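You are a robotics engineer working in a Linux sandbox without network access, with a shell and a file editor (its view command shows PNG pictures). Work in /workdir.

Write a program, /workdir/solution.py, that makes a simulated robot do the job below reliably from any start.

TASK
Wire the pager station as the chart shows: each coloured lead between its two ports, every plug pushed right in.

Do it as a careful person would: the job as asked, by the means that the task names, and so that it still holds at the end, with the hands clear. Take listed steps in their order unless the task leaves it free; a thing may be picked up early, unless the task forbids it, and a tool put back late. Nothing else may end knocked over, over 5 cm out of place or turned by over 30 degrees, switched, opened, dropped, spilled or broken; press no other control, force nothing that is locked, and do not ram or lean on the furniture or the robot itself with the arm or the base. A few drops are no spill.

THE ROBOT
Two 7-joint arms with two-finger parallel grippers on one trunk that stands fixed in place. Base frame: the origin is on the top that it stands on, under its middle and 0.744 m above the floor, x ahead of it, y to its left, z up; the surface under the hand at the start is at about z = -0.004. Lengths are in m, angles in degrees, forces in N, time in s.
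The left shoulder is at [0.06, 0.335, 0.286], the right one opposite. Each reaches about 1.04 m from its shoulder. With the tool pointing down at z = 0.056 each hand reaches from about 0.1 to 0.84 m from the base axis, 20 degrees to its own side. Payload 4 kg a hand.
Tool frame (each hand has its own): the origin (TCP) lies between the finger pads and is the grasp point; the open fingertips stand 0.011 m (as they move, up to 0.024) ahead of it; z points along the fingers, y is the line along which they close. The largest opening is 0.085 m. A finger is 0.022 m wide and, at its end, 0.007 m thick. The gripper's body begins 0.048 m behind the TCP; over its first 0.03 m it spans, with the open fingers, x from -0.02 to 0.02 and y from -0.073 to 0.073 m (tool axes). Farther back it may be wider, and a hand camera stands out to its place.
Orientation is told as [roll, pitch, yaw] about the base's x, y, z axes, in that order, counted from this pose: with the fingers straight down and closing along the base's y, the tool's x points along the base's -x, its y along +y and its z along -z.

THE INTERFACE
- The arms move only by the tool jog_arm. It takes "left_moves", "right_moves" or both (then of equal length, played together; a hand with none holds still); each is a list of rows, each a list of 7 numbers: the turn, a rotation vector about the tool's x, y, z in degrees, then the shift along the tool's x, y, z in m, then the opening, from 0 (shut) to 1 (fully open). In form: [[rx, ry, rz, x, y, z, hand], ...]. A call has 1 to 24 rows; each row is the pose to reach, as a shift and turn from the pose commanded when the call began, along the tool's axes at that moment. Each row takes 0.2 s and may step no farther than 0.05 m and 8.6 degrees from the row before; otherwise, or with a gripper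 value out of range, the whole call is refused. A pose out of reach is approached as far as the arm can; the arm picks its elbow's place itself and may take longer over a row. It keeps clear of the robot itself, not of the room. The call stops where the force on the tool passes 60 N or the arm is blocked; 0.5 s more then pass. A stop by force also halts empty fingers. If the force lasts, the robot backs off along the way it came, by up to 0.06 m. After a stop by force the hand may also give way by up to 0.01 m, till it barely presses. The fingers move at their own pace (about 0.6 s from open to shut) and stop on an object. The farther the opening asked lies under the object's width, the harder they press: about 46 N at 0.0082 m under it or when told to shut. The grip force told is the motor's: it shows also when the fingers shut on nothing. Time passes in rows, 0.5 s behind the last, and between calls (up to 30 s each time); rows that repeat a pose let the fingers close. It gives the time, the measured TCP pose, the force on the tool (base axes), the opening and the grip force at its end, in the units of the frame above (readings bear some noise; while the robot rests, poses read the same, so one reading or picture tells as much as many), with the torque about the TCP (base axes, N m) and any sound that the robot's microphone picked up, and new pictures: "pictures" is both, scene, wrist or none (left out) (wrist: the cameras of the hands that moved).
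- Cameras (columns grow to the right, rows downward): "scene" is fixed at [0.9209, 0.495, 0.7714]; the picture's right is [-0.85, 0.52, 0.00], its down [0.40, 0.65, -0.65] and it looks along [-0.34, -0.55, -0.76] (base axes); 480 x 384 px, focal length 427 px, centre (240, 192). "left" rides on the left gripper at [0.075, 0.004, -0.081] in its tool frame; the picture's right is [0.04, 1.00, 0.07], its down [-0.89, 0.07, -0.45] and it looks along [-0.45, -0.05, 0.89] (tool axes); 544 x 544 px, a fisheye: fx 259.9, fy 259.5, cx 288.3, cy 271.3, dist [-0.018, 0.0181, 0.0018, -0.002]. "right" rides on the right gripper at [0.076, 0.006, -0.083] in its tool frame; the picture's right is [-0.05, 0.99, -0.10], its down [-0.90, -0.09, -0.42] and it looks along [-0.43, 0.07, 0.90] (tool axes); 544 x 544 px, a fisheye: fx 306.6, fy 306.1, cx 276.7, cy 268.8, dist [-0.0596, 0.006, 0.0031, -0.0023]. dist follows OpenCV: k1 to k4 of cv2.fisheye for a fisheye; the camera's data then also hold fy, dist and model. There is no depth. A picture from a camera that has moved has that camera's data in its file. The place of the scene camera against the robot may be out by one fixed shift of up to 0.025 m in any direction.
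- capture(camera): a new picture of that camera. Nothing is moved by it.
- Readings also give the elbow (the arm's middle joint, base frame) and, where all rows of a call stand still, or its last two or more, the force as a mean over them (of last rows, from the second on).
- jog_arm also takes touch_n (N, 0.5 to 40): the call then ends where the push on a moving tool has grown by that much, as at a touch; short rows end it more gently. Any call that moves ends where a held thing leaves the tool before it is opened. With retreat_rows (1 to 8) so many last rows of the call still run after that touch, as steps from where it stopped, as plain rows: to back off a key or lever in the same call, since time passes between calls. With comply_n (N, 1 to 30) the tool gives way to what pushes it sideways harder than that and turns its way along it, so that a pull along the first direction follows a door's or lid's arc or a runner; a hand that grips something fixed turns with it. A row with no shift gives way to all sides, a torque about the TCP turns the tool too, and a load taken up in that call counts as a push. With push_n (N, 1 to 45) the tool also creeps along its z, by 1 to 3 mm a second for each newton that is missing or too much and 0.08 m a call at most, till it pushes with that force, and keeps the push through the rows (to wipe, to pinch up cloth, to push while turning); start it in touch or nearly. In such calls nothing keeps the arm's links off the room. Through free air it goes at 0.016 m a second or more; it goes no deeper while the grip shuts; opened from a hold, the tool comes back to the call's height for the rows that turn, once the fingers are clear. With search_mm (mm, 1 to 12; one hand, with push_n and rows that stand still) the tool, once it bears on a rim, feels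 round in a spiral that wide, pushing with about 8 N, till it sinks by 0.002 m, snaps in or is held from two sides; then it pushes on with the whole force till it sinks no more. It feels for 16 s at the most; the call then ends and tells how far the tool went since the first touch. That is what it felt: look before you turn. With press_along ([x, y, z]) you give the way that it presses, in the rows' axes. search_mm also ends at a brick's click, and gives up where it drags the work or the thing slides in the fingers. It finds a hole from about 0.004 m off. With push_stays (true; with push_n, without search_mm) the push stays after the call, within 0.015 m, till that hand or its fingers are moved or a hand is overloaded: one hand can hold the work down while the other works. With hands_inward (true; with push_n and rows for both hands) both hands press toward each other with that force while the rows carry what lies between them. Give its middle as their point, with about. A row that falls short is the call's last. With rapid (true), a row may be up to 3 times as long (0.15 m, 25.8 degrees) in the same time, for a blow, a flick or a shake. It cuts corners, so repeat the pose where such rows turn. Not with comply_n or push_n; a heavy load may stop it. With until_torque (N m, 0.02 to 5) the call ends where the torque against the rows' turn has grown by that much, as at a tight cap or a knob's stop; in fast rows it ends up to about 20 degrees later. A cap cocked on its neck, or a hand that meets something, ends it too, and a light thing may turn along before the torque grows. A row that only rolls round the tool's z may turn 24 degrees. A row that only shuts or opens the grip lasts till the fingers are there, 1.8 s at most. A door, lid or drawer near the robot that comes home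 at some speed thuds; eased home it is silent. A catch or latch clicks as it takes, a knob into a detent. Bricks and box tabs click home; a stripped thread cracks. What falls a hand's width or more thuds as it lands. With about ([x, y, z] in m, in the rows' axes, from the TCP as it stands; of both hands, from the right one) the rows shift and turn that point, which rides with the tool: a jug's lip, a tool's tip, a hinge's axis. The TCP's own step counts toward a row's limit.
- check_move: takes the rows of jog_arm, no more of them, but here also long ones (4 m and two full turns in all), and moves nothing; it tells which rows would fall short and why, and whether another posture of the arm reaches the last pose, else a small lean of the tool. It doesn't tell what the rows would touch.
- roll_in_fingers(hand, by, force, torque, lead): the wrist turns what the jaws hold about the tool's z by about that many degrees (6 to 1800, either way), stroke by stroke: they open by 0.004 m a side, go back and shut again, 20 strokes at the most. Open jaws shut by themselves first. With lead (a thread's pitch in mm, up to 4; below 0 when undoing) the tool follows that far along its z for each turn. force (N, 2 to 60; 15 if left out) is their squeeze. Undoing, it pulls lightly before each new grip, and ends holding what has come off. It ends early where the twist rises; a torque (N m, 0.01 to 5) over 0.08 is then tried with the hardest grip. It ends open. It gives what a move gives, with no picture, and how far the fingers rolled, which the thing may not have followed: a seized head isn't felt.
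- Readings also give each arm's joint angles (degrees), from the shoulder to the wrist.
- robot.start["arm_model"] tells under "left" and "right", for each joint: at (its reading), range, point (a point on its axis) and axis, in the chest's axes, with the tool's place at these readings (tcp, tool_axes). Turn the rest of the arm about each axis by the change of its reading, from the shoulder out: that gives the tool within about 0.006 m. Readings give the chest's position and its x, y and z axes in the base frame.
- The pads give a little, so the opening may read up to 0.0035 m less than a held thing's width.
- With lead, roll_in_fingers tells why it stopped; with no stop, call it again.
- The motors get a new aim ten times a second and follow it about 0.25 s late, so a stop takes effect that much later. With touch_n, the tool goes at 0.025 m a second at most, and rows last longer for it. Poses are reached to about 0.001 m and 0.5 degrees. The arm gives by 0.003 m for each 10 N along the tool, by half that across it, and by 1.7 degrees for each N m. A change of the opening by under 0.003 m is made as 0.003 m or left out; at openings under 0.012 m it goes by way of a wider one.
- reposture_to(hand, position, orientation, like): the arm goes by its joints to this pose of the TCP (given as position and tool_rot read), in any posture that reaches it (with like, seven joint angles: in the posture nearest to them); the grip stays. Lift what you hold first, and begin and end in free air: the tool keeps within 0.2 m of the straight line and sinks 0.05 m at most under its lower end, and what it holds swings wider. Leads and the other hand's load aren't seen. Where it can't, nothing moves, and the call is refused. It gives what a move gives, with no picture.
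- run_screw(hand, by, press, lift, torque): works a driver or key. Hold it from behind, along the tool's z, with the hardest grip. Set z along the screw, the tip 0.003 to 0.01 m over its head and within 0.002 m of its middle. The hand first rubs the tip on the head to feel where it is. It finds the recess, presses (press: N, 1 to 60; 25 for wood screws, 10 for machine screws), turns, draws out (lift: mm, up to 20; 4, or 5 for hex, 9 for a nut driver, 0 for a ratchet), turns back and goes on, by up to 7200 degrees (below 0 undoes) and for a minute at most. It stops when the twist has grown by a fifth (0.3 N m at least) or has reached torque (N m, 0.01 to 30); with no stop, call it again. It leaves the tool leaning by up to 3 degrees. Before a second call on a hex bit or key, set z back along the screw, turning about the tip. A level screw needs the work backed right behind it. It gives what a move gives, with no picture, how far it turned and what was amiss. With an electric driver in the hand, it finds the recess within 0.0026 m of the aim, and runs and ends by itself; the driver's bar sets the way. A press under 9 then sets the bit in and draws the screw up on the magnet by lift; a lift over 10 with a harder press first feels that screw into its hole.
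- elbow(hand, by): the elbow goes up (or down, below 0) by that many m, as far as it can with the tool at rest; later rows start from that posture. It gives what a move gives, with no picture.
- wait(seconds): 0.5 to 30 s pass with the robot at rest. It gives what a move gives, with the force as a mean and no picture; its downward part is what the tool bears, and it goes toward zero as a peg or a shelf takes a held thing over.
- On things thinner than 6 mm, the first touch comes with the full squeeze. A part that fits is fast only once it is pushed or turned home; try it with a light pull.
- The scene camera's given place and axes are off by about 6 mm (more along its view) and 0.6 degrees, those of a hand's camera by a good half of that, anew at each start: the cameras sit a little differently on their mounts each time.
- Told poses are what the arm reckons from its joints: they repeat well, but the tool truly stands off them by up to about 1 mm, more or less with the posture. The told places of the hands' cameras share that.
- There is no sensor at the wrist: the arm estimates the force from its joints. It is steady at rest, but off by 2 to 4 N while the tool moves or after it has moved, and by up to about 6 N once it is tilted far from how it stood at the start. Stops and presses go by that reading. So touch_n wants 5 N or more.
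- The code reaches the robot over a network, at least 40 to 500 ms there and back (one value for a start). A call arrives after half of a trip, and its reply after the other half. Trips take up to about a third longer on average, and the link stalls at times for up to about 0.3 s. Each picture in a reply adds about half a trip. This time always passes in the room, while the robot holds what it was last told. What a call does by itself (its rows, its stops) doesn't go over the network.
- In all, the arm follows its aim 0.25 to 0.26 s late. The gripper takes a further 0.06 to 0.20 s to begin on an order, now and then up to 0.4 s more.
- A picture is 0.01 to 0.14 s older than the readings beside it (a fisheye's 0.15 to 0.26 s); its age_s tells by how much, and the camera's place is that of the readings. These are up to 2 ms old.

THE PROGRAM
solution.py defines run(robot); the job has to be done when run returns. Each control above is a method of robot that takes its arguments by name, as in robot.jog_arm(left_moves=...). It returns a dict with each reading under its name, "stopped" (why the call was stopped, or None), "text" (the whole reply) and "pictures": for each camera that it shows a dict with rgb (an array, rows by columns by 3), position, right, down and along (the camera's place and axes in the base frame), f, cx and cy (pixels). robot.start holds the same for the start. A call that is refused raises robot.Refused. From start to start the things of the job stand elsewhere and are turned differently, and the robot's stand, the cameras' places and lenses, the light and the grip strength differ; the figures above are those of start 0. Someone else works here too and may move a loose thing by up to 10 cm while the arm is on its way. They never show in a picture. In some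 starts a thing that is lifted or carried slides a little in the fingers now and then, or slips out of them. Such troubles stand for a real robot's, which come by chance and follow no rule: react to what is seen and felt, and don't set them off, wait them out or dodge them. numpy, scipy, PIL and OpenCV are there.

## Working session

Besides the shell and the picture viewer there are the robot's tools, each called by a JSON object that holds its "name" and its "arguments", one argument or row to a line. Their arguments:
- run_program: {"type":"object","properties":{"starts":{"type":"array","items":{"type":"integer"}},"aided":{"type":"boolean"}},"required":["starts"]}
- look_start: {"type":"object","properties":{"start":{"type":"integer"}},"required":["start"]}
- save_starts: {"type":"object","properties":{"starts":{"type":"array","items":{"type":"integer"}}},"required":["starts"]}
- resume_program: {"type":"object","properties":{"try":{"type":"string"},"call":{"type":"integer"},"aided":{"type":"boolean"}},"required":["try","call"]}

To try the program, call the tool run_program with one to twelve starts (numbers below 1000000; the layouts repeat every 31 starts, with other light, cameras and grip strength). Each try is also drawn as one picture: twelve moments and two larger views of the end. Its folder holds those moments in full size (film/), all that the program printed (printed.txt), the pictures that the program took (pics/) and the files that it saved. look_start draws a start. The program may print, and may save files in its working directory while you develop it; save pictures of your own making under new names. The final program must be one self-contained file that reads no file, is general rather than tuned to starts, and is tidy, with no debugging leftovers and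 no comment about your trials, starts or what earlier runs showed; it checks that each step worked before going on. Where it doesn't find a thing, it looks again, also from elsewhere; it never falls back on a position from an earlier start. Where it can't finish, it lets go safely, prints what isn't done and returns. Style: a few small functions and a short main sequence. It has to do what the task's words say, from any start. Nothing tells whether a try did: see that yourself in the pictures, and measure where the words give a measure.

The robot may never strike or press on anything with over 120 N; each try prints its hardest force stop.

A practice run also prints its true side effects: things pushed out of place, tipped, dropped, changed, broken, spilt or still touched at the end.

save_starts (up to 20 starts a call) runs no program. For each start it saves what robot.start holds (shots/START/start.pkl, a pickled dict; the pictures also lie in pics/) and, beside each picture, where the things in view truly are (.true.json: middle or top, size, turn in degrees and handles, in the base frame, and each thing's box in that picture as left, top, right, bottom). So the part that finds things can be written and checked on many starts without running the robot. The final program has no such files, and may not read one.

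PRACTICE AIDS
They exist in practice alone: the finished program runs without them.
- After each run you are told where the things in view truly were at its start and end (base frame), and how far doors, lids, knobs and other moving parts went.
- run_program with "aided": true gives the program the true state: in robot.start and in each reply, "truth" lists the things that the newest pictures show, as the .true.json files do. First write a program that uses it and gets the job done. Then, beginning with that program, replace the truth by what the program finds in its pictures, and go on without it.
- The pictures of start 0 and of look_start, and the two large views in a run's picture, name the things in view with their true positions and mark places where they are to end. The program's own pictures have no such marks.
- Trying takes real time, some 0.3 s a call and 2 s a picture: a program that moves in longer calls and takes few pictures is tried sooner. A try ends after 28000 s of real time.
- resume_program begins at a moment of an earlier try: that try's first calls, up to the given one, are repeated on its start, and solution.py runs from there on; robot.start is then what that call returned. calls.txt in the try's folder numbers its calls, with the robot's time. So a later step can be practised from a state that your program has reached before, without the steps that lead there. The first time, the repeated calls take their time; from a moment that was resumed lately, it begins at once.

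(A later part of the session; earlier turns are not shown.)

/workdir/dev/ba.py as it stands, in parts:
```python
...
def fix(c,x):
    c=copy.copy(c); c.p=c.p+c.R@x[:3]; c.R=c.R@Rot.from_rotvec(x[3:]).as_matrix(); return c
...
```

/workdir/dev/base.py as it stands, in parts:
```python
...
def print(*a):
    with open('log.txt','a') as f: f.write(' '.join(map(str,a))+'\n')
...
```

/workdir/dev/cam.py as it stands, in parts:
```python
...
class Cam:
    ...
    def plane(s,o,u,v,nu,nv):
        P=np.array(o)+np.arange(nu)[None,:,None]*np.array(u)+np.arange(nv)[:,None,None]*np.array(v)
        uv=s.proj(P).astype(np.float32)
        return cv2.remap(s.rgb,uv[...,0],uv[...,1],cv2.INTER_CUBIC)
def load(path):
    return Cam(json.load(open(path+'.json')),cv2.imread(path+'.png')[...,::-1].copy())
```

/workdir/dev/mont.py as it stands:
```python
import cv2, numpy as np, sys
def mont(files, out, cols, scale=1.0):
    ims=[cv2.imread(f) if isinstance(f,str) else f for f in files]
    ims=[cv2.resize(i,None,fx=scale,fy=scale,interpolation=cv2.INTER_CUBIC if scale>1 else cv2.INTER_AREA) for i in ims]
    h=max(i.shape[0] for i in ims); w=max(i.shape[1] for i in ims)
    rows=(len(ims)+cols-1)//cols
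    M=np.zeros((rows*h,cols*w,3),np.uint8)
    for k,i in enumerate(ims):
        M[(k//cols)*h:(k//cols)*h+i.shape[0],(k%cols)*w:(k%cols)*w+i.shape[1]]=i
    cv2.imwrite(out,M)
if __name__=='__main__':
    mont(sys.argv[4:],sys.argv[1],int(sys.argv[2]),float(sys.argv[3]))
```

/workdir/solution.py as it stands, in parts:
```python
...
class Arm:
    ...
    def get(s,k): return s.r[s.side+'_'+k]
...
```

View /workdir/dev/m.png

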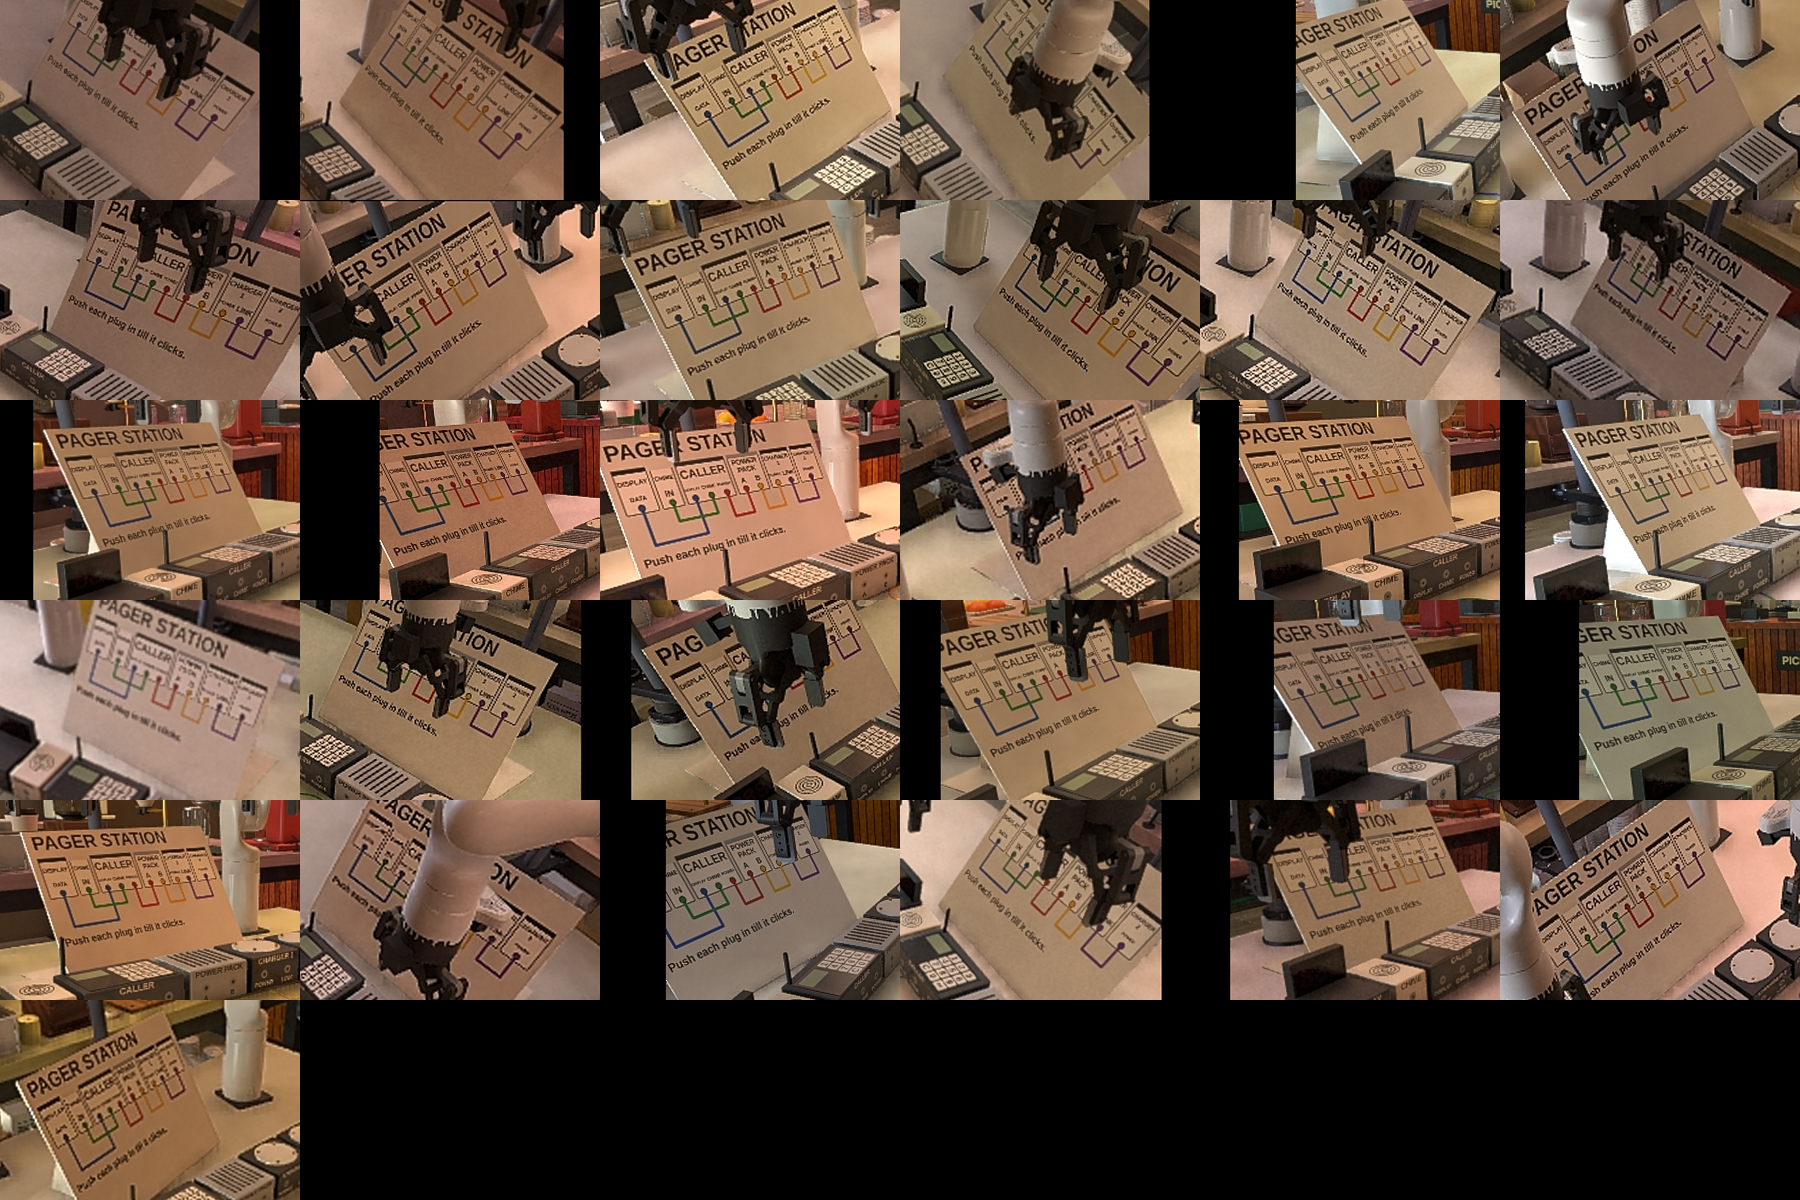

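```bash
cd /workdir; cat > dev/plg.py <<'E'
import sys; sys.path.insert(0,'dev')
from ba import *
X=pickle.load(open('dev/ba.pkl','rb'))
ims=[]
for f in ('009','011','002'):
  c=fix(load(f'runs/003_start0/pics/{f}_right'),X[0,'right'])
  for P,y in (((.698,-.215,.0017),5),((.693,-.304,.0017),6)):
    d=np.array([np.cos(np.radians(y)),np.sin(np.radians(y)),0]); e=np.array([-d[1],d[0],0])
    im=c.plane(P-d*.04-e*.012,d*1e-4,e*1e-4,800,240)[...,::-1].copy()
    for k in range(0,800,10): cv2.line(im,(k,0),(k,20 if k%100==0 else 8),(0,0,0))
    for k in range(0,240,10): cv2.line(im,(0,k),(8,k),(0,0,0))
    ims.append(im); v=(np.array(P)-c.p); print(f,np.degrees(np.arctan2([v@d,v@e],-v[2])).round())
mont(ims,'dev/m.png',2)
E
python3 dev/plg.py
```

```text
009 [29. -4.]
009 [ 24. -35.]
011 [38. -5.]
011 [ 33. -45.]
002 [ 9. -3.]
002 [  6. -20.]
```

View /workdir/dev/m.png

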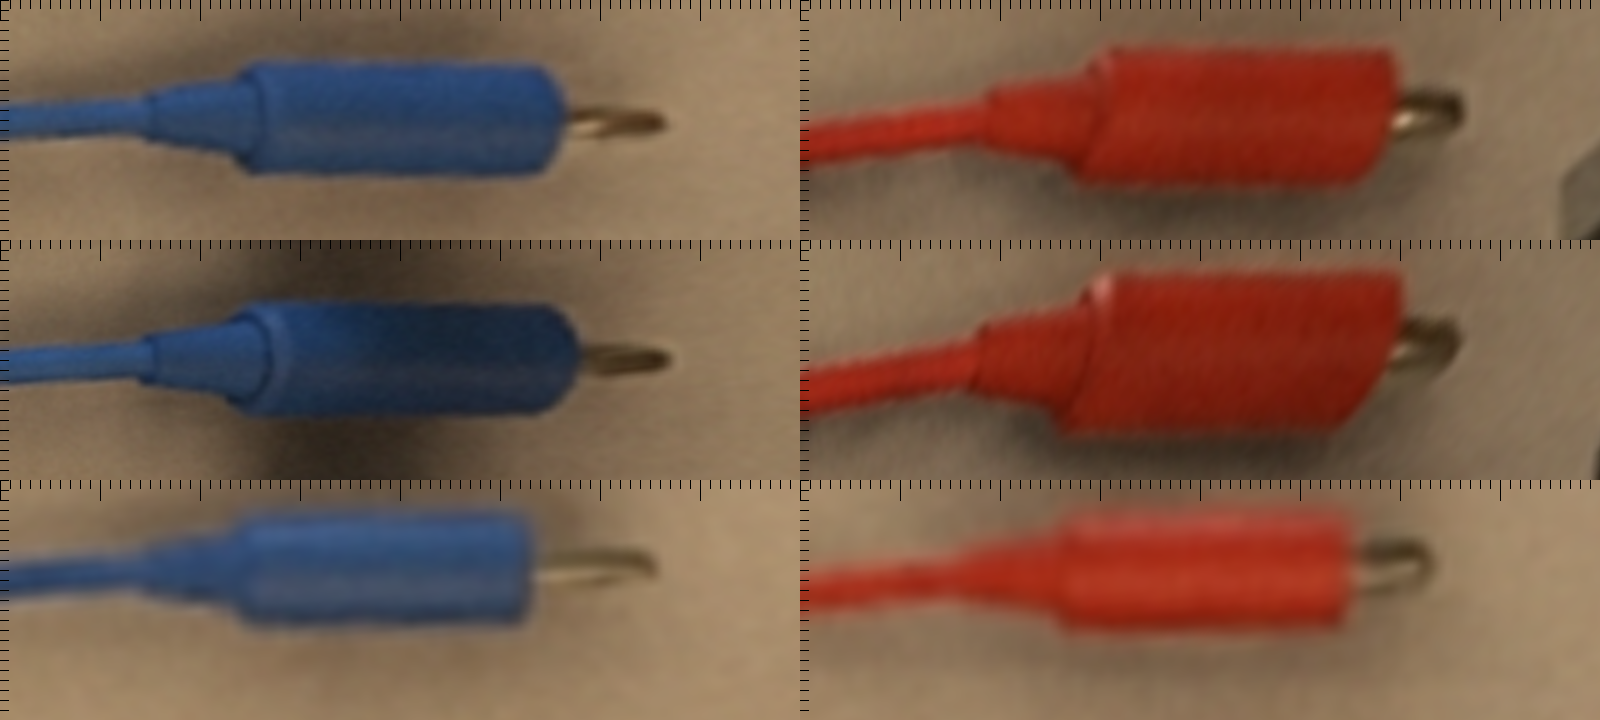

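```bash
cd /workdir; mkdir -p src; cat > src/1_head.py <<'E'
"""Wires the pager station as its chart shows.

The hands' cameras find the station, read the chart and find the plugs. One hand takes a plug
from the table and pushes it into its port while the other holds the station down.
Lengths are in m, angles in degrees, forces in N.
"""
from dataclasses import dataclass, replace

import cv2
import numpy as np
from scipy import ndimage
from scipy.optimize import minimize
from scipy.spatial.transform import Rotation

UP = np.array([0.0, 0.0, 1.0])

# Robot
FULL_OPENING = 0.085
FINGERTIP = 0.0242          # ahead of the TCP, with the fingers nearly shut
WRIST = 0.31                # behind the TCP
EASY_REACH = 0.68           # from shoulder to wrist, with the elbow still bent

# Station. Its frame: x out of the front, y along the row of units, z up from the table.
PORTS = np.array([-0.2995, -0.208, -0.136, -0.0833, -0.0306, 0.0385, 0.0922, 0.1603, 0.214, 0.2995])
PORT_HEIGHT = 0.035
JACK_PORTS = range(4)       # these take thin, long pins; the others take power plugs
STATION_HEIGHT = 0.066
STATION_DEPTH = 0.105
UNITS = ((-0.346, -0.252, 0.2), (-0.240, -0.176, 1.0), (-0.164, -0.003, 0.2),
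         (0.009, 0.122, 0.7), (0.134, 0.240, 0.2), (0.252, 0.346, 0.2))   # from, to, lightness
BARE_TOPS = np.array([-0.208, -0.127, 0.03, 0.065, 0.1, 0.187, 0.299])    # no keys to press here

# Leads
HUES = {"red": (-45, 33), "yellow": (33, 90), "green": (90, 182), "blue": (182, 243),
        "purple": (243, 315)}
PLUG_HALF_LENGTH = 0.0143   # of the coloured body
PLUG_RADIUS = 0.0057


class Setback(Exception):
    """A step did not work out; the table has to be looked at again."""


# ---------------------------------------------------------------- geometry

def unit(vector):
    return vector / max(np.linalg.norm(vector), 1e-9)


def turn(rotation_vector):
    return Rotation.from_rotvec(rotation_vector, degrees=True).as_matrix()


def heading(yaw, pitch=0.0):
    yaw, pitch = np.radians([yaw, pitch])
    return np.array([np.cos(yaw) * np.cos(pitch), np.sin(yaw) * np.cos(pitch), np.sin(pitch)])


def yaw_of(vector):
    return np.degrees(np.arctan2(vector[1], vector[0]))


def wrap(angle, lowest=-180.0):
    return (angle - lowest) % 360 + lowest


def swing(start, end):
    """The rotation vector that turns one direction into another by the shortest way."""
    normal = np.cross(start, end)
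    return unit(normal) * np.degrees(np.arctan2(np.linalg.norm(normal), start @ end))


def attitude(yaw, lean=(0.0, 0.0, 0.0)):
    """Tool axes: fingers down and camera looking towards yaw, then turned by lean."""
    return turn(lean) @ turn(yaw * UP) @ np.diag([-1.0, 1.0, -1.0])


def yaw_and_lean(axes):
    lean = swing(-UP, axes[:, 2])
    return yaw_of(-turn(-lean) @ axes[:, 0]), lean


def grid(xs, ys, zs):
    return np.stack(np.meshgrid(xs, ys, zs, indexing="ij"), axis=-1).squeeze()


def maximise(score, start, steps):
    """Local search; returns the best parameters and their score."""
    start, steps = np.asarray(start, float), np.asarray(steps, float)
    simplex = np.vstack([np.zeros(len(start)), np.eye(len(start))])
    for size in (1.0, -0.5):
        best = minimize(lambda x: -score(start + x * steps), simplex[0], method="Nelder-Mead",
                        options={"initial_simplex": size * simplex, "xatol": 0.02, "fatol": 1e-4})
        start = start + best.x * steps
    return start, -best.fun


@dataclass
class Station:
    origin: np.ndarray
    yaw: float
    scale: float = 1.0

    def at(self, points):
        return self.origin + self.scale * np.asarray(points) @ turn(self.yaw * UP).T

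    def local(self, points):
        return (points - self.origin) @ turn(self.yaw * UP) / self.scale

    def port(self, index):
        return self.at([0, PORTS[index], PORT_HEIGHT])

    @property
    def outward(self):
        return heading(self.yaw)

    @property
    def along(self):
        return heading(self.yaw + 90)


@dataclass
class Plug:
    colour: str
    centre: np.ndarray      # of the coloured body
    axis: np.ndarray        # towards the pin

    def at(self, points):
        side = unit(np.cross(UP, self.axis))
        return self.centre + np.asarray(points) @ [self.axis, side, np.cross(self.axis, side)]


# ---------------------------------------------------------------- pictures

class View:
    """A picture from a hand's camera."""

    def __init__(self, picture, hand):
        self.lens = picture
        self.position = picture["position"] + hand.axes @ hand.camera_shift
        self.axes = np.column_stack([picture[name] for name in ("right", "down", "along")])
        rgb = np.float32(picture["rgb"])
        self.grey = rgb.mean(axis=2)
        self.visible = self._beside_gripper(hand)
        self.colours = colour_masks(rgb, self.visible > 0)
        self.leads = sum(self.colours.values())

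    def pixels(self, points):
        lens, ray = self.lens, (points - self.position) @ self.axes
        off_axis = np.maximum(np.hypot(ray[..., 0], ray[..., 1]), 1e-9)
        angle = np.minimum(np.arctan2(off_axis, ray[..., 2]), 1.4)
        radius = angle * np.polyval([*lens["dist"][::-1], 1.0], angle ** 2)
        return (ray[..., :2] * (radius / off_axis)[..., None] * (lens["f"], lens["fy"])
                + (lens["cx"], lens["cy"]))

    def sample(self, image, points):
        return values_at(image, self.pixels(points))

    def _beside_gripper(self, hand):
        mask = np.zeros_like(self.grey)
        middle = int(self.lens["cx"]), int(self.lens["cy"])
        rim = self.pixels(self.position + self.axes @ heading(0, 32))
        cv2.circle(mask, middle, int(np.linalg.norm(rim - middle)), 1, -1)
        pad, tip = hand.width / 2, FINGERTIP - 0.013 * (hand.width / FULL_OPENING) ** 2
        parts = (grid([-0.012, 0.012], [pad - 0.001, pad + 0.016], [tip - 0.04, tip + 0.002]),
                 grid([-0.018, 0.018], [pad, pad + 0.04], [tip - 0.06, tip - 0.036]),
                 grid([-0.02, 0.025], [0.005, 0.04, 0.075], [-0.07, -0.04]),
                 grid([-0.04, 0.04], [0.0, 0.04, 0.08], [-0.08, -0.052]))
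        for part in parts:
            for side in (-1, 1):
                corners = hand.position + part.reshape(-1, 3) * (1, side, 1) @ hand.axes.T
                cv2.fillConvexPoly(mask, cv2.convexHull(np.int32(self.pixels(corners))), 0)
        return mask


def values_at(image, pixels):
    return ndimage.map_coordinates(image, [pixels[..., 1], pixels[..., 0]], order=1)


def colour_masks(rgb, visible):
    """For each lead colour a picture from 0 to 1; the light background counts as white."""
    shown = rgb[visible]
    white = np.median(shown[shown.sum(axis=1) >= np.median(shown.sum(axis=1))], axis=0)
    hue, saturation, value = cv2.split(cv2.cvtColor(rgb / white, cv2.COLOR_RGB2HSV))
    strength = np.clip((saturation * value / (value + 0.12) - 0.17) / 0.2, 0, 1)
    return {colour: strength * (wrap(hue, low) < high) for colour, (low, high) in HUES.items()}


def camera_shift(view, hand):
    """How far the camera truly sits from its told place, by the outline of the open pads."""
    corner = np.radians(np.linspace(0, 90, 5))
    x = np.r_[0.006 + 0.005 * np.cos(corner[2:]), np.linspace(0.004, -0.004, 5),
              -0.006 - 0.005 * np.sin(corner), np.full(10, -0.011)]
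    z = np.r_[0.006 + 0.005 * np.sin(corner[2:]), np.full(5, 0.011),
              0.006 + 0.005 * np.cos(corner), np.linspace(0.003, -0.022, 10)]
    brightness = np.log(view.grey + 20)

    def contrast(shift, reach):
        steps = []
        for side in (-1, 1):
            outline = np.column_stack([x, np.full(len(x), side * hand.width / 2), z])
            edge = view.pixels(hand.position + (outline - shift[..., None, :]) @ hand.axes.T)
            across = np.gradient(edge, axis=-2)[..., ::-1] * (-side, side)
            across *= reach / np.linalg.norm(across, axis=-1, keepdims=True)
            steps.append(values_at(brightness, edge + across) - values_at(brightness, edge - across))
        return np.mean(steps, axis=(0, -1))

    shifts = grid(*[np.linspace(-0.009, 0.009, 19)] * 3).reshape(-1, 3)
    rough = shifts[contrast(shifts, 2.0).argmax()]
    shift, sharpness = maximise(lambda shift: contrast(shift, 1.0), rough, [0.001] * 3)
    return shift if sharpness > 0.2 else None


E
cat > src/2_station.py <<'E'
# ---------------------------------------------------------------- finding the station

def station_top(step):
    """Points on the station's top and how light each is."""
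    points = grid(np.arange(-STATION_DEPTH + 0.002, -0.002, step), np.arange(-0.344, 0.344, step),
                  STATION_HEIGHT)
    x, y = points[..., 0], points[..., 1]
    lightness = np.full(x.shape, 0.2, np.float32)
    for low, high, value in UNITS:
        lightness[(y > low) & (y < high)] = value
    keypad = (abs(y + 0.0525) < 0.0365) & (abs(x + 0.043) < 0.039)
    vents = (abs(y - 0.065) < 0.042) & (abs(x + 0.052) < 0.038)
    discs = (np.hypot(x + 0.052, y - 0.187) < 0.042) | (np.hypot(x + 0.052, y - 0.299) < 0.042)
    lightness[keypad], lightness[vents], lightness[discs] = 0.8, 0.55, 1.0
    return points, lightness


def correlation(first, second, weight):
    (first_spread, joint), (_, second_spread) = np.cov(first.ravel(), second.ravel(),
                                                       aweights=weight.ravel() + 1e-9)
    return joint / np.sqrt(first_spread * second_spread + 1e-9)


def search_station(views):
    """The station's rough place, from a top view of the whole table."""
    points, lightness = station_top(0.005)
    area = grid(np.arange(-0.25, 0.2, 0.005), np.arange(-0.7, 0.7, 0.005), STATION_HEIGHT)
    found = []
    for yaw in range(-36, 37, 3):
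        frame = Station(np.array([0.47, 0.0, 0.0]), yaw)
        plane = frame.at(area)
        weights = [view.sample(view.visible, plane) + 1e-6 for view in views]
        greys = [view.sample(view.grey / view.grey.mean(), plane) for view in views]
        top = np.float32(np.average(greys, axis=0, weights=weights))
        _, match, _, (column, row) = cv2.minMaxLoc(cv2.matchTemplate(top, lightness, cv2.TM_CCOEFF_NORMED))
        found.append((match, Station(frame.at(area[row, column] - points[0, 0]), yaw)))
    return max(found, key=lambda entry: entry[0])[1]


def find_station(views, table):
    """The station as the views show it, or None."""
    points, lightness = station_top(0.002)

    def station_of(x, y, yaw, scale):
        return Station(np.array([x, y, table]), yaw, scale)

    def likeness(parameters):
        top = station_of(*parameters).at(points)
        return np.mean([correlation(view.sample(view.grey, top), lightness, view.sample(view.visible, top))
                        for view in views])

    rough = search_station(views)
    best, match = maximise(likeness, [*rough.origin[:2], rough.yaw, 1.0], [0.005, 0.005, 1.5, 0.02])
    return station_of(*best) if match > 0.65 and abs(best[3] - 1) < 0.12 else None


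def find_port(view, station, index):
    """The mouth of a free port near where the station's place puts it, or None."""
    step = 0.0003
    face = next(value for low, high, value in UNITS if low < PORTS[index] < high)
    radius = np.linalg.norm(grid(0, *[np.arange(-33, 34) * step] * 2), axis=-1)
    hole = 0.002 if index in JACK_PORTS else 0.003
    pattern = np.select([radius < hole, radius < 0.0075], [0.05, 0.65], face)
    pattern = cv2.GaussianBlur(np.float32(pattern), (0, 0), 2)
    plane = station.at(grid(0, *[np.arange(-70, 71) * step] * 2) + (0, PORTS[index], PORT_HEIGHT))
    matches = cv2.matchTemplate(view.sample(view.grey, plane), pattern, cv2.TM_CCOEFF_NORMED)
    _, match, _, (column, row) = cv2.minMaxLoc(matches)
    if match < 0.6:
        return None
    ray = plane[row + 33, column + 33] - view.position
    return view.position + ray * (station.port(index)[2] - view.position[2]) / ray[2]


E
cat > src/5_hand.py <<'E'
# ---------------------------------------------------------------- moving

class Hand:
    """One arm with its gripper and camera."""

    def __init__(self, robot, side):
        self.robot, self.side = robot, side
        self.sign = 1 if side == "left" else -1
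        self.shoulder = np.array([0.06, 0.335 * self.sign, 0.286])
        self.camera_shift = np.zeros(3)
        self.table = 0.0
        self._read(robot.start)
        self.opening = min(self.width, FULL_OPENING)

    def _read(self, reply):
        self.position = np.array(reply[self.side + "_position"])
        angles = Rotation.from_euler("xyz", reply[self.side + "_tool_rot"], degrees=True)
        self.axes = angles.as_matrix() @ attitude(0)
        self.force = np.array(reply[self.side + "_wrist_force"])
        self.width = reply[self.side + "_width"]
        self.last_joint = reply[self.side + "_joint angles"][6]

    def jog(self, poses, **options):
        """Runs through poses (position, axes), counted from the last reading."""
        rows = [[*Rotation.from_matrix(self.axes.T @ axes).as_rotvec(degrees=True),
                 *(position - self.position) @ self.axes, self.opening / FULL_OPENING]
                for position, axes in poses]
        reply = self.robot.jog_arm(**{self.side + "_moves": np.array(rows).tolist()}, **options)
        self._read(reply)
        return reply

    def shift(self, by, rows=1, **options):
        return self.jog([(self.position + by * (row + 1) / rows, self.axes) for row in range(rows)],
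                        **options)

    def grip(self, opening):
        self.opening = opening
        self.shift(0 * UP)

    def look(self):
        return View(self.shift(0 * UP, pictures="wrist")["pictures"][self.side], self)

    def reaching(self, position, axes):
        """The axes, leaning as far as it takes to keep the wrist within easy reach."""
        pivot = unit(np.cross(position - self.shoulder, UP))
        for lean in range(36):
            leaning = turn(lean * pivot) @ axes
            if np.linalg.norm(position - WRIST * leaning[:, 2] - self.shoulder) < EASY_REACH:
                break
        return leaning

    def _path(self, position, axes, step):
        """A straight path that turns the way round which the last joint has room for."""
        (yaw, lean), (end_yaw, end_lean) = yaw_and_lean(self.axes), yaw_and_lean(axes)
        bearing, end_bearing = yaw_of(self.position - self.shoulder), yaw_of(position - self.shoulder)
        joint = wrap(180 - self.sign * (yaw - bearing), self.last_joint - 180)
        end_joint = 180 - self.sign * (end_yaw - end_bearing)
        nearest = wrap(end_joint, joint - 180)
        end_joint = nearest if abs(nearest - joint) < 25 else wrap(end_joint, -165)
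        spin = end_bearing - bearing - self.sign * (end_joint - joint)
        rows = 1 + int(max(np.linalg.norm(position - self.position) / step,
                           (abs(spin) + np.linalg.norm(end_lean - lean)) / 7.5))
        return [(self.position + part * (position - self.position),
                 attitude(yaw + part * spin, lean + part * (end_lean - lean)))
                for part in np.arange(1, rows + 1) / rows]

    def move(self, position, axes=None, step=0.04, within=0.004, **options):
        """Goes to a pose and corrects what is left over."""
        axes = self.axes if axes is None else axes
        for _ in range(5):
            stopped = self.jog(self._path(position, axes, step)[:24], **options)["stopped"]
            miss = np.linalg.norm(position - self.position)
            twist = np.degrees(Rotation.from_matrix(self.axes.T @ axes).magnitude())
            if stopped or (miss < within and twist < 1.5):
                break
        if miss > 0.005 or twist > 3:
            raise Setback(f"the {self.side} hand did not get to its place")


E
cat > dev/logtail.py <<'E'


# ---- development only
import pickle, time
np.set_printoptions(suppress=True, precision=4, linewidth=200)
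def log(*a):
    with open('log.txt','a') as f: f.write(' '.join(('%.4f'%x if isinstance(x,float) else str(x)) for x in a)+'\n')
STATE={'n':0,'t':0,'views':0}
_jog=Hand.jog
def _jog2(self,poses,**o):
    r=_jog(self,poses,**o); STATE['n']+=1; STATE['t']=r['time_s']; STATE['reply']=r
    ex=[l[:150] for l in r['text'].split('\n') if not l.startswith(('left_','right_','chest','time_s','right joints','left joints'))]
    with open('moves.txt','a') as f: f.write(f"{STATE['n']} t={r['time_s']} {self.side[0]} n={len(poses)} {self.position} err={((self.position-poses[-1][0])*1000).round(1)} {r[self.side+'_tool_rot']} F={self.force} w={self.width} J={np.round(r[self.side+'_joint angles']).astype(int)} {o or ''} {ex or ''}\n")
    return r
Hand.jog=_jog2
_look=Hand.look
def _look2(self):
    v=_look(self); v.n=STATE['n']
    with open('views.pkl','ab') as f: pickle.dump(dict(n=v.n,t=STATE['t'],side=self.side,pic={k:(x if k!='rgb' else cv2.imencode('.png',x)[1]) for k,x in v.lens.items()},position=self.position,axes=self.axes,width=self.width,shift=self.camera_shift,table=self.table,truth=STATE['reply'].get('truth'),tag=__import__('sys')._getframe(1).f_code.co_name),f)
    return v
Hand.look=_look2
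E
cat src/1_head.py src/2_station.py src/5_hand.py dev/logtail.py > solution.py; cat >> solution.py <<'E'
def run(robot):
    hands=[Hand(robot,'left'),Hand(robot,'right')]
    for h in hands: h.move(np.array([0.48,0.24*h.sign,0.28]),attitude(180))
    st=find_station([h.look() for h in hands],0.0); log(st)
    for h in hands:
        p=st.at([0.18,0.2*h.sign,0.09]); h.move(p,h.reaching(p,attitude(st.yaw+180))); v=h.look(); h.camera_shift=camera_shift(v,h); log(h.camera_shift)
    h=hands[0] if st.origin[1]>0 else hands[1]; o=hands[1] if h is hands[0] else hands[0]
    o.move(st.at([0.05,0.36*o.sign,0.25]),attitude(180))
    h.move(st.at([0.05,0.2*h.sign,0.28]))
    h.move(st.at([-0.1,0,0.3]),attitude(st.yaw,40*st.along)); h.look()
    h.move(st.at([-0.05,0,0.25]),attitude(st.yaw+180,35*st.along)); h.look()
    for h in (h,o):
        p=st.at([0.08,0.22*h.sign,0.27]); h.move(p,h.reaching(p,attitude(st.yaw+180,-8*st.along)))
    st=find_station([h.look() for h in hands],0.0); log(st)
E
```

```text
(no output)
```

{"name": "run_program", "arguments": {
  "starts": [0,6,10,29],
  "aided": true
}}

```text
start 0: the program ran to its end; ended at 53 s after 22 calls; force stops 0; side effects: none; picture: runs/007_start0/film.png
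truly, at the start (base frame, m): blue station lead middle [0.585, -0.25, -0.001]; blue station plug middle [0.698, -0.215, 0.001], turned 95.0 degrees; blue station plug middle [0.701, -0.256, 0.001], turned 95.0 degrees; green station lead middle [0.622, -0.086, 0.01]; green station plug middle [0.702, -0.087, 0.001], turned 67.0 degrees; green station plug middle [0.687, -0.122, 0.001], turned -112.0 degrees; red station lead middle [0.583, -0.339, -0.001]; red station plug middle [0.693, -0.304, 0.001], turned 96.0 degrees; red station plug middle [0.697, -0.345, 0.001], turned 96.0 degrees; yellow station lead middle [0.479, 0.211, -0.001]; yellow station plug middle [0.592, 0.239, 0.001], turned -87.0 degrees; yellow station plug middle [0.594, 0.199, 0.001], turned -87.0 degrees; purple station lead middle [0.507, 0.272, 0.0]; purple station plug middle [0.599, 0.342, 0.001], turned 118.0 degrees; purple station plug middle [0.618, 0.307, 0.001], turned 118.0 degrees; pager station middle [0.386, -0.001, 0.058], turned 94.0 degrees
truly, at the end (base frame, m): blue station lead middle [0.585, -0.25, -0.001]; blue station plug middle [0.698, -0.215, 0.001], turned 95.0 degrees; blue station plug middle [0.701, -0.256, 0.001], turned 95.0 degrees; green station lead middle [0.622, -0.086, 0.01]; green station plug middle [0.702, -0.087, 0.001], turned 67.0 degrees; green station plug middle [0.687, -0.122, 0.001], turned -112.0 degrees; red station lead middle [0.583, -0.339, -0.001]; red station plug middle [0.693, -0.304, 0.001], turned 96.0 degrees; red station plug middle [0.697, -0.345, 0.001], turned 96.0 degrees; yellow station lead middle [0.479, 0.211, -0.001]; yellow station plug middle [0.592, 0.239, 0.001], turned -87.0 degrees; yellow station plug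 middle [0.594, 0.199, 0.001], turned -87.0 degrees; purple station lead middle [0.507, 0.272, 0.0]; purple station plug middle [0.599, 0.342, 0.001], turned 118.0 degrees; purple station plug middle [0.618, 0.307, 0.001], turned 118.0 degrees; pager station middle [0.386, -0.001, 0.058], turned 94.0 degrees

start 6: the program ran to its end; ended at 47 s after 21 calls; force stops 0; side effects: none; picture: runs/007_start6/film.png
truly, at the start (base frame, m): blue station lead middle [0.646, -0.103, 0.003]; blue station plug middle [0.753, -0.057, 0.005], turned -75.0 degrees; blue station plug middle [0.763, -0.095, 0.005], turned -75.0 degrees; green station lead middle [0.644, -0.055, 0.003]; green station plug middle [0.715, 0.036, 0.005], turned 135.0 degrees; green station plug middle [0.743, 0.008, 0.005], turned 135.0 degrees; red station lead middle [0.622, -0.231, 0.009]; red station plug middle [0.7, -0.154, 0.005], turned 120.0 degrees; red station plug middle [0.719, -0.187, 0.005], turned -60.0 degrees; yellow station lead middle [0.565, 0.265, 0.003]; yellow station plug middle [0.617, 0.368, 0.005], turned 141.0 degrees; yellow station plug middle [0.649, 0.342, 0.005], turned 141.0 degrees; purple station lead middle [0.508, 0.4, 0.018]; purple station plug middle [0.592, 0.452, 0.005], turned 104.0 degrees; purple station plug middle [0.601, 0.414, 0.005], turned -75.0 degrees; pager station middle [0.391, 0.105, 0.06], turned 106.0 degrees
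truly, at the end (base frame, m): blue station lead middle [0.646, -0.103, 0.003]; blue station plug middle [0.753, -0.057, 0.005], turned -75.0 degrees; blue station plug middle [0.763, -0.095, 0.005], turned -75.0 degrees; green station lead middle [0.644, -0.055, 0.003]; green station plug middle [0.715, 0.036, 0.005], turned 135.0 degrees; green station plug middle [0.743, 0.008, 0.005], turned 135.0 degrees; red station lead middle [0.622, -0.231, 0.009]; red station plug middle [0.7, -0.154, 0.005], turned 120.0 degrees; red station plug middle [0.719, -0.187, 0.005], turned -60.0 degrees; yellow station lead middle [0.565, 0.265, 0.003]; yellow station plug middle [0.617, 0.368, 0.005], turned 141.0 degrees; yellow station plug middle [0.649, 0.342, 0.005], turned 141.0 degrees; purple station lead middle [0.508, 0.4, 0.018]; purple station plug middle [0.592, 0.452, 0.005], turned 104.0 degrees; purple station plug middle [0.601, 0.414, 0.005], turned -75.0 degrees; pager station middle [0.391, 0.105, 0.06], turned 106.0 degrees

start 10: the program crashed; ended at 38 s after 17 calls; force stops 0; side effects: none; picture: runs/007_start10/film.png
truly, at the start (base frame, m): blue station lead middle [0.594, -0.309, 0.022]; blue station plug middle [0.692, -0.304, 0.005], turned 78.0 degrees; blue station plug middle [0.684, -0.343, 0.005], turned -101.0 degrees; green station lead middle [0.48, -0.161, 0.002]; green station plug middle [0.584, -0.216, 0.005], turned -127.0 degrees; green station plug middle [0.561, -0.247, 0.005], turned -125.0 degrees; red station lead middle [0.559, -0.392, 0.003]; red station plug middle [0.674, -0.381, 0.005], turned 83.0 degrees; red station plug middle [0.669, -0.422, 0.005], turned 83.0 degrees; yellow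 station lead middle [0.647, 0.034, 0.002]; yellow station plug middle [0.763, 0.036, 0.005], turned 78.0 degrees; yellow station plug middle [0.755, -0.004, 0.005], turned 78.0 degrees; purple station lead middle [0.675, 0.144, 0.002]; purple station plug middle [0.789, 0.123, 0.005], turned 66.0 degrees; purple station plug middle [0.773, 0.086, 0.005], turned 67.0 degrees; pager station middle [0.447, 0.031, 0.061], turned 79.0 degrees
truly, at the end (base frame, m): blue station lead middle [0.594, -0.309, 0.022]; blue station plug middle [0.692, -0.304, 0.005], turned 78.0 degrees; blue station plug middle [0.684, -0.343, 0.005], turned -101.0 degrees; green station lead middle [0.48, -0.161, 0.002]; green station plug middle [0.584, -0.216, 0.005], turned -127.0 degrees; green station plug middle [0.561, -0.247, 0.005], turned -125.0 degrees; red station lead middle [0.559, -0.392, 0.003]; red station plug middle [0.674, -0.381, 0.005], turned 83.0 degrees; red station plug middle [0.669, -0.422, 0.005], turned 83.0 degrees; yellow station lead middle [0.647, 0.034, 0.002]; yellow station plug middle [0.763, 0.036, 0.005], turned 78.0 degrees; yellow station plug middle [0.755, -0.004, 0.005], turned 78.0 degrees; purple station lead middle [0.675, 0.144, 0.002]; purple station plug middle [0.789, 0.123, 0.005], turned 66.0 degrees; purple station plug middle [0.773, 0.086, 0.005], turned 67.0 degrees; pager station middle [0.447, 0.031, 0.061], turned 79.0 degrees
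Traceback (most recent call last):
  File "solution.py", line 396, in run
    h.move(st.at([-0.1,0,0.3]),attitude(st.yaw,40*st.along)); h.look()
    ~~~~~~^^^^^^^^^^^^^^^^^^^^^^^^^^^^^^^^^^^^^^^^^^^^^^^^^^
  File "solution.py", line 363, in move
    raise Setback(f"the {self.side} hand did not get to its place")
<run_path>.Setback: the left hand did not get to its place

start 29: the program ran to its end; ended at 50 s after 21 calls; force stops 0; side effects: none; picture: runs/007_start29/film.png
truly, at the start (base frame, m): blue station lead middle [0.485, -0.348, 0.0]; blue station plug middle [0.602, -0.338, 0.003], turned 83.0 degrees; blue station plug middle [0.597, -0.378, 0.003], turned 83.0 degrees; green station lead middle [0.556, -0.294, 0.002]; green station plug middle [0.671, -0.27, 0.003], turned 93.0 degrees; green station plug middle [0.673, -0.311, 0.003], turned 92.0 degrees; red station lead middle [0.559, -0.428, 0.0]; red station plug middle [0.674, -0.442, 0.003], turned 71.0 degrees; red station plug middle [0.661, -0.481, 0.003], turned 71.0 degrees; yellow station lead middle [0.624, -0.013, 0.0]; yellow station plug middle [0.736, -0.042, 0.003], turned 62.0 degrees; yellow station plug middle [0.717, -0.078, 0.003], turned 62.0 degrees; purple station lead middle [0.587, 0.067, 0.001]; purple station plug middle [0.697, 0.102, 0.003], turned 95.0 degrees; purple station plug middle [0.701, 0.062, 0.003], turned 95.0 degrees; pager station middle [0.391, -0.171, 0.059], turned 81.0 degrees
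truly, at the end (base frame, m): blue station lead middle [0.485, -0.348, 0.0]; blue station plug middle [0.602, -0.338, 0.003], turned 83.0 degrees; blue station plug middle [0.597, -0.378, 0.003], turned 83.0 degrees; green station lead middle [0.556, -0.294, 0.002]; green station plug middle [0.671, -0.27, 0.003], turned 93.0 degrees; green station plug middle [0.673, -0.311, 0.003], turned 92.0 degrees; red station lead middle [0.559, -0.428, 0.0]; red station plug middle [0.674, -0.442, 0.003], turned 71.0 degrees; red station plug middle [0.661, -0.481, 0.003], turned 71.0 degrees; yellow station lead middle [0.624, -0.013, 0.0]; yellow station plug middle [0.736, -0.042, 0.003], turned 62.0 degrees; yellow station plug middle [0.717, -0.078, 0.003], turned 62.0 degrees; purple station lead middle [0.587, 0.067, 0.001]; purple station plug middle [0.697, 0.102, 0.003], turned 95.0 degrees; purple station plug middle [0.701, 0.062, 0.003], turned 95.0 degrees; pager station middle [0.391, -0.171, 0.059], turned 81.0 degrees
```

```bash
cd /workdir; cat runs/007*/log.txt | sed -E 's/([0-9]\.[0-9]{4})[0-9]+/\1/g;s/np.float64//g'; tail -6 runs/007_start10/moves.txt; cat > dev/vw.py <<'E'
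import sys,glob,pickle,types; sys.path.insert(0,'/workdir/dev')
from mont import mont
exec(''.join(open(f).read() for f in sorted(glob.glob('/workdir/src/*.py'))))
np.set_printoptions(suppress=True, precision=4, linewidth=200)
def records(run):
    out=[]
    with open(run+'/views.pkl','rb') as f:
        while True:
            try: out.append(pickle.load(f))
            except EOFError: return out
def mk(r):
    pic=dict(r['pic']); pic['rgb']=cv2.imdecode(pic['rgb'],1)
    h=types.SimpleNamespace(position=r['position'],axes=r['axes'],width=r['width'],camera_shift=r['shift'],table=r['table'],side=r['side'],sign=1 if r['side']=='left' else -1)
    v=View(pic,h); v.hand=h; v.rec=r; v.bgr=pic['rgb'][...,::-1].copy(); return v
BGR={'red':(0,0,255),'yellow':(0,220,255),'green':(0,200,0),'blue':(255,100,0),'purple':(255,0,200)}
def paint(v):
    im=sum(v.colours[c][...,None]*np.array(BGR[c]) for c in BGR)+((1-v.leads)*v.grey*(0.2+0.3*v.visible))[...,None]
    return np.clip(im,0,255).astype(np.uint8)
E
python3 - <<'E'
import sys; sys.path.insert(0,'dev')
from vw import *
ims=[]
for s in (6,29):
    V=[mk(r) for r in records(f'runs/007_start{s}')]
    ims+=[V[4].bgr,paint(V[4]),V[5].bgr,paint(V[5]),V[2].bgr,paint(V[0]),paint(V[6]),paint(V[7])]
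mont(ims,'dev/m.png',4,0.85)
E
```

```text
Station(origin=array([0.4439, 0.0066, 0.    ]), yaw=(3.9460), scale=(0.9863))
[ 0.002   0.0002 -0.003 ]
[-0.0029  0.0017  0.001 ]
Station(origin=array([0.4423, 0.0043, 0.    ]), yaw=(3.5246), scale=(0.9893))
Station(origin=array([0.502, 0.026, 0.   ]), yaw=(-10.6676), scale=(0.9868))
[ 0.0005  0.0028 -0.0018]
[-0.001   0.0035  0.0042]
Station(origin=array([ 0.4488, -0.1775,  0.    ]), yaw=(-8.6398), scale=(0.9864))
[-0.0018 -0.      0.0002]
[-0.0009 -0.0014 -0.0002]
Station(origin=array([ 0.4471, -0.1777,  0.    ]), yaw=(-8.8729), scale=(0.9865))
Station(origin=array([0.4438, 0.1234, 0.    ]), yaw=(16.5002), scale=(0.9752))
[ 0.0012 -0.0009  0.0018]
[-0.0021  0.0015  0.0015]
Station(origin=array([0.4428, 0.1216, 0.    ]), yaw=(16.7418), scale=(0.9705))
12 t=28.4 l n=6 [0.5855 0.211  0.2755] err=[-1.6  0.2 -0.8] [-0.1, 0.1, 169.5] F=[-1.9 -1.7  2.3] w=0.0851 J=[21 33 15 67 -8 80  4]  
13 t=33.8 l n=24 [0.4422 0.0777 0.2928] err=[1.  0.1 0.9] [20.2, 25.5, 29.8] F=[-0.5 -0.6 -1.3] w=0.0851 J=[ 19  47 -22  49   2 115 116]  
14 t=35.2 l n=6 [0.4221 0.0598 0.2949] err=[17.  15.6 -1.1] [11.4, 34.3, 9.8] F=[-2.1 -0.8  0.1] w=0.0851 J=[ 19  49 -28  48   2 118 130]  ['left hand out of reach, approached as far as the arm can: row 4 (row 4: joint 6 at its end (1 is at the shoulder); short by 0.007 m and 5.0 degrees)']
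15 t=36.0 l n=3 [0.4203 0.0582 0.2967] err=[15.2 14.   0.7] [9.2, 34.9, 6.8] F=[-2.9 -0.5 -0.6] w=0.0851 J=[ 18  50 -31  48   3 117 131]  ['left hand out of reach, approached as far as the arm can: row 1 (row 1: joint 6 at its end (1 is at the shoulder); short by 0.004 m and 3.0 degrees)']
16 t=36.7 l n=3 [0.4186 0.0555 0.2974] err=[13.5 11.3  1.4] [7.6, 35.3, 3.7] F=[-2.9 -1.3 -0.8] w=0.0851 J=[ 18  50 -32  48   3 118 133]  ['left hand out of reach, approached as far as the arm can: row 1 (row 1: joint 6 at its end (1 is at the shoulder); short by 0.004 m and 3.0 degrees)']
17 t=37.5 l n=3 [0.4167 0.0543 0.2982] err=[11.6 10.1  2.2] [6.0, 36.0, 1.4] F=[-1.6  1.  -0.4] w=0.0851 J=[ 18  50 -32  48   3 118 135]  ['left hand out of reach, approached as far as the arm can: row 1 (row 1: joint 6 at its end (1 is at the shoulder); short by 0.004 m and 2.0 degrees)']
```

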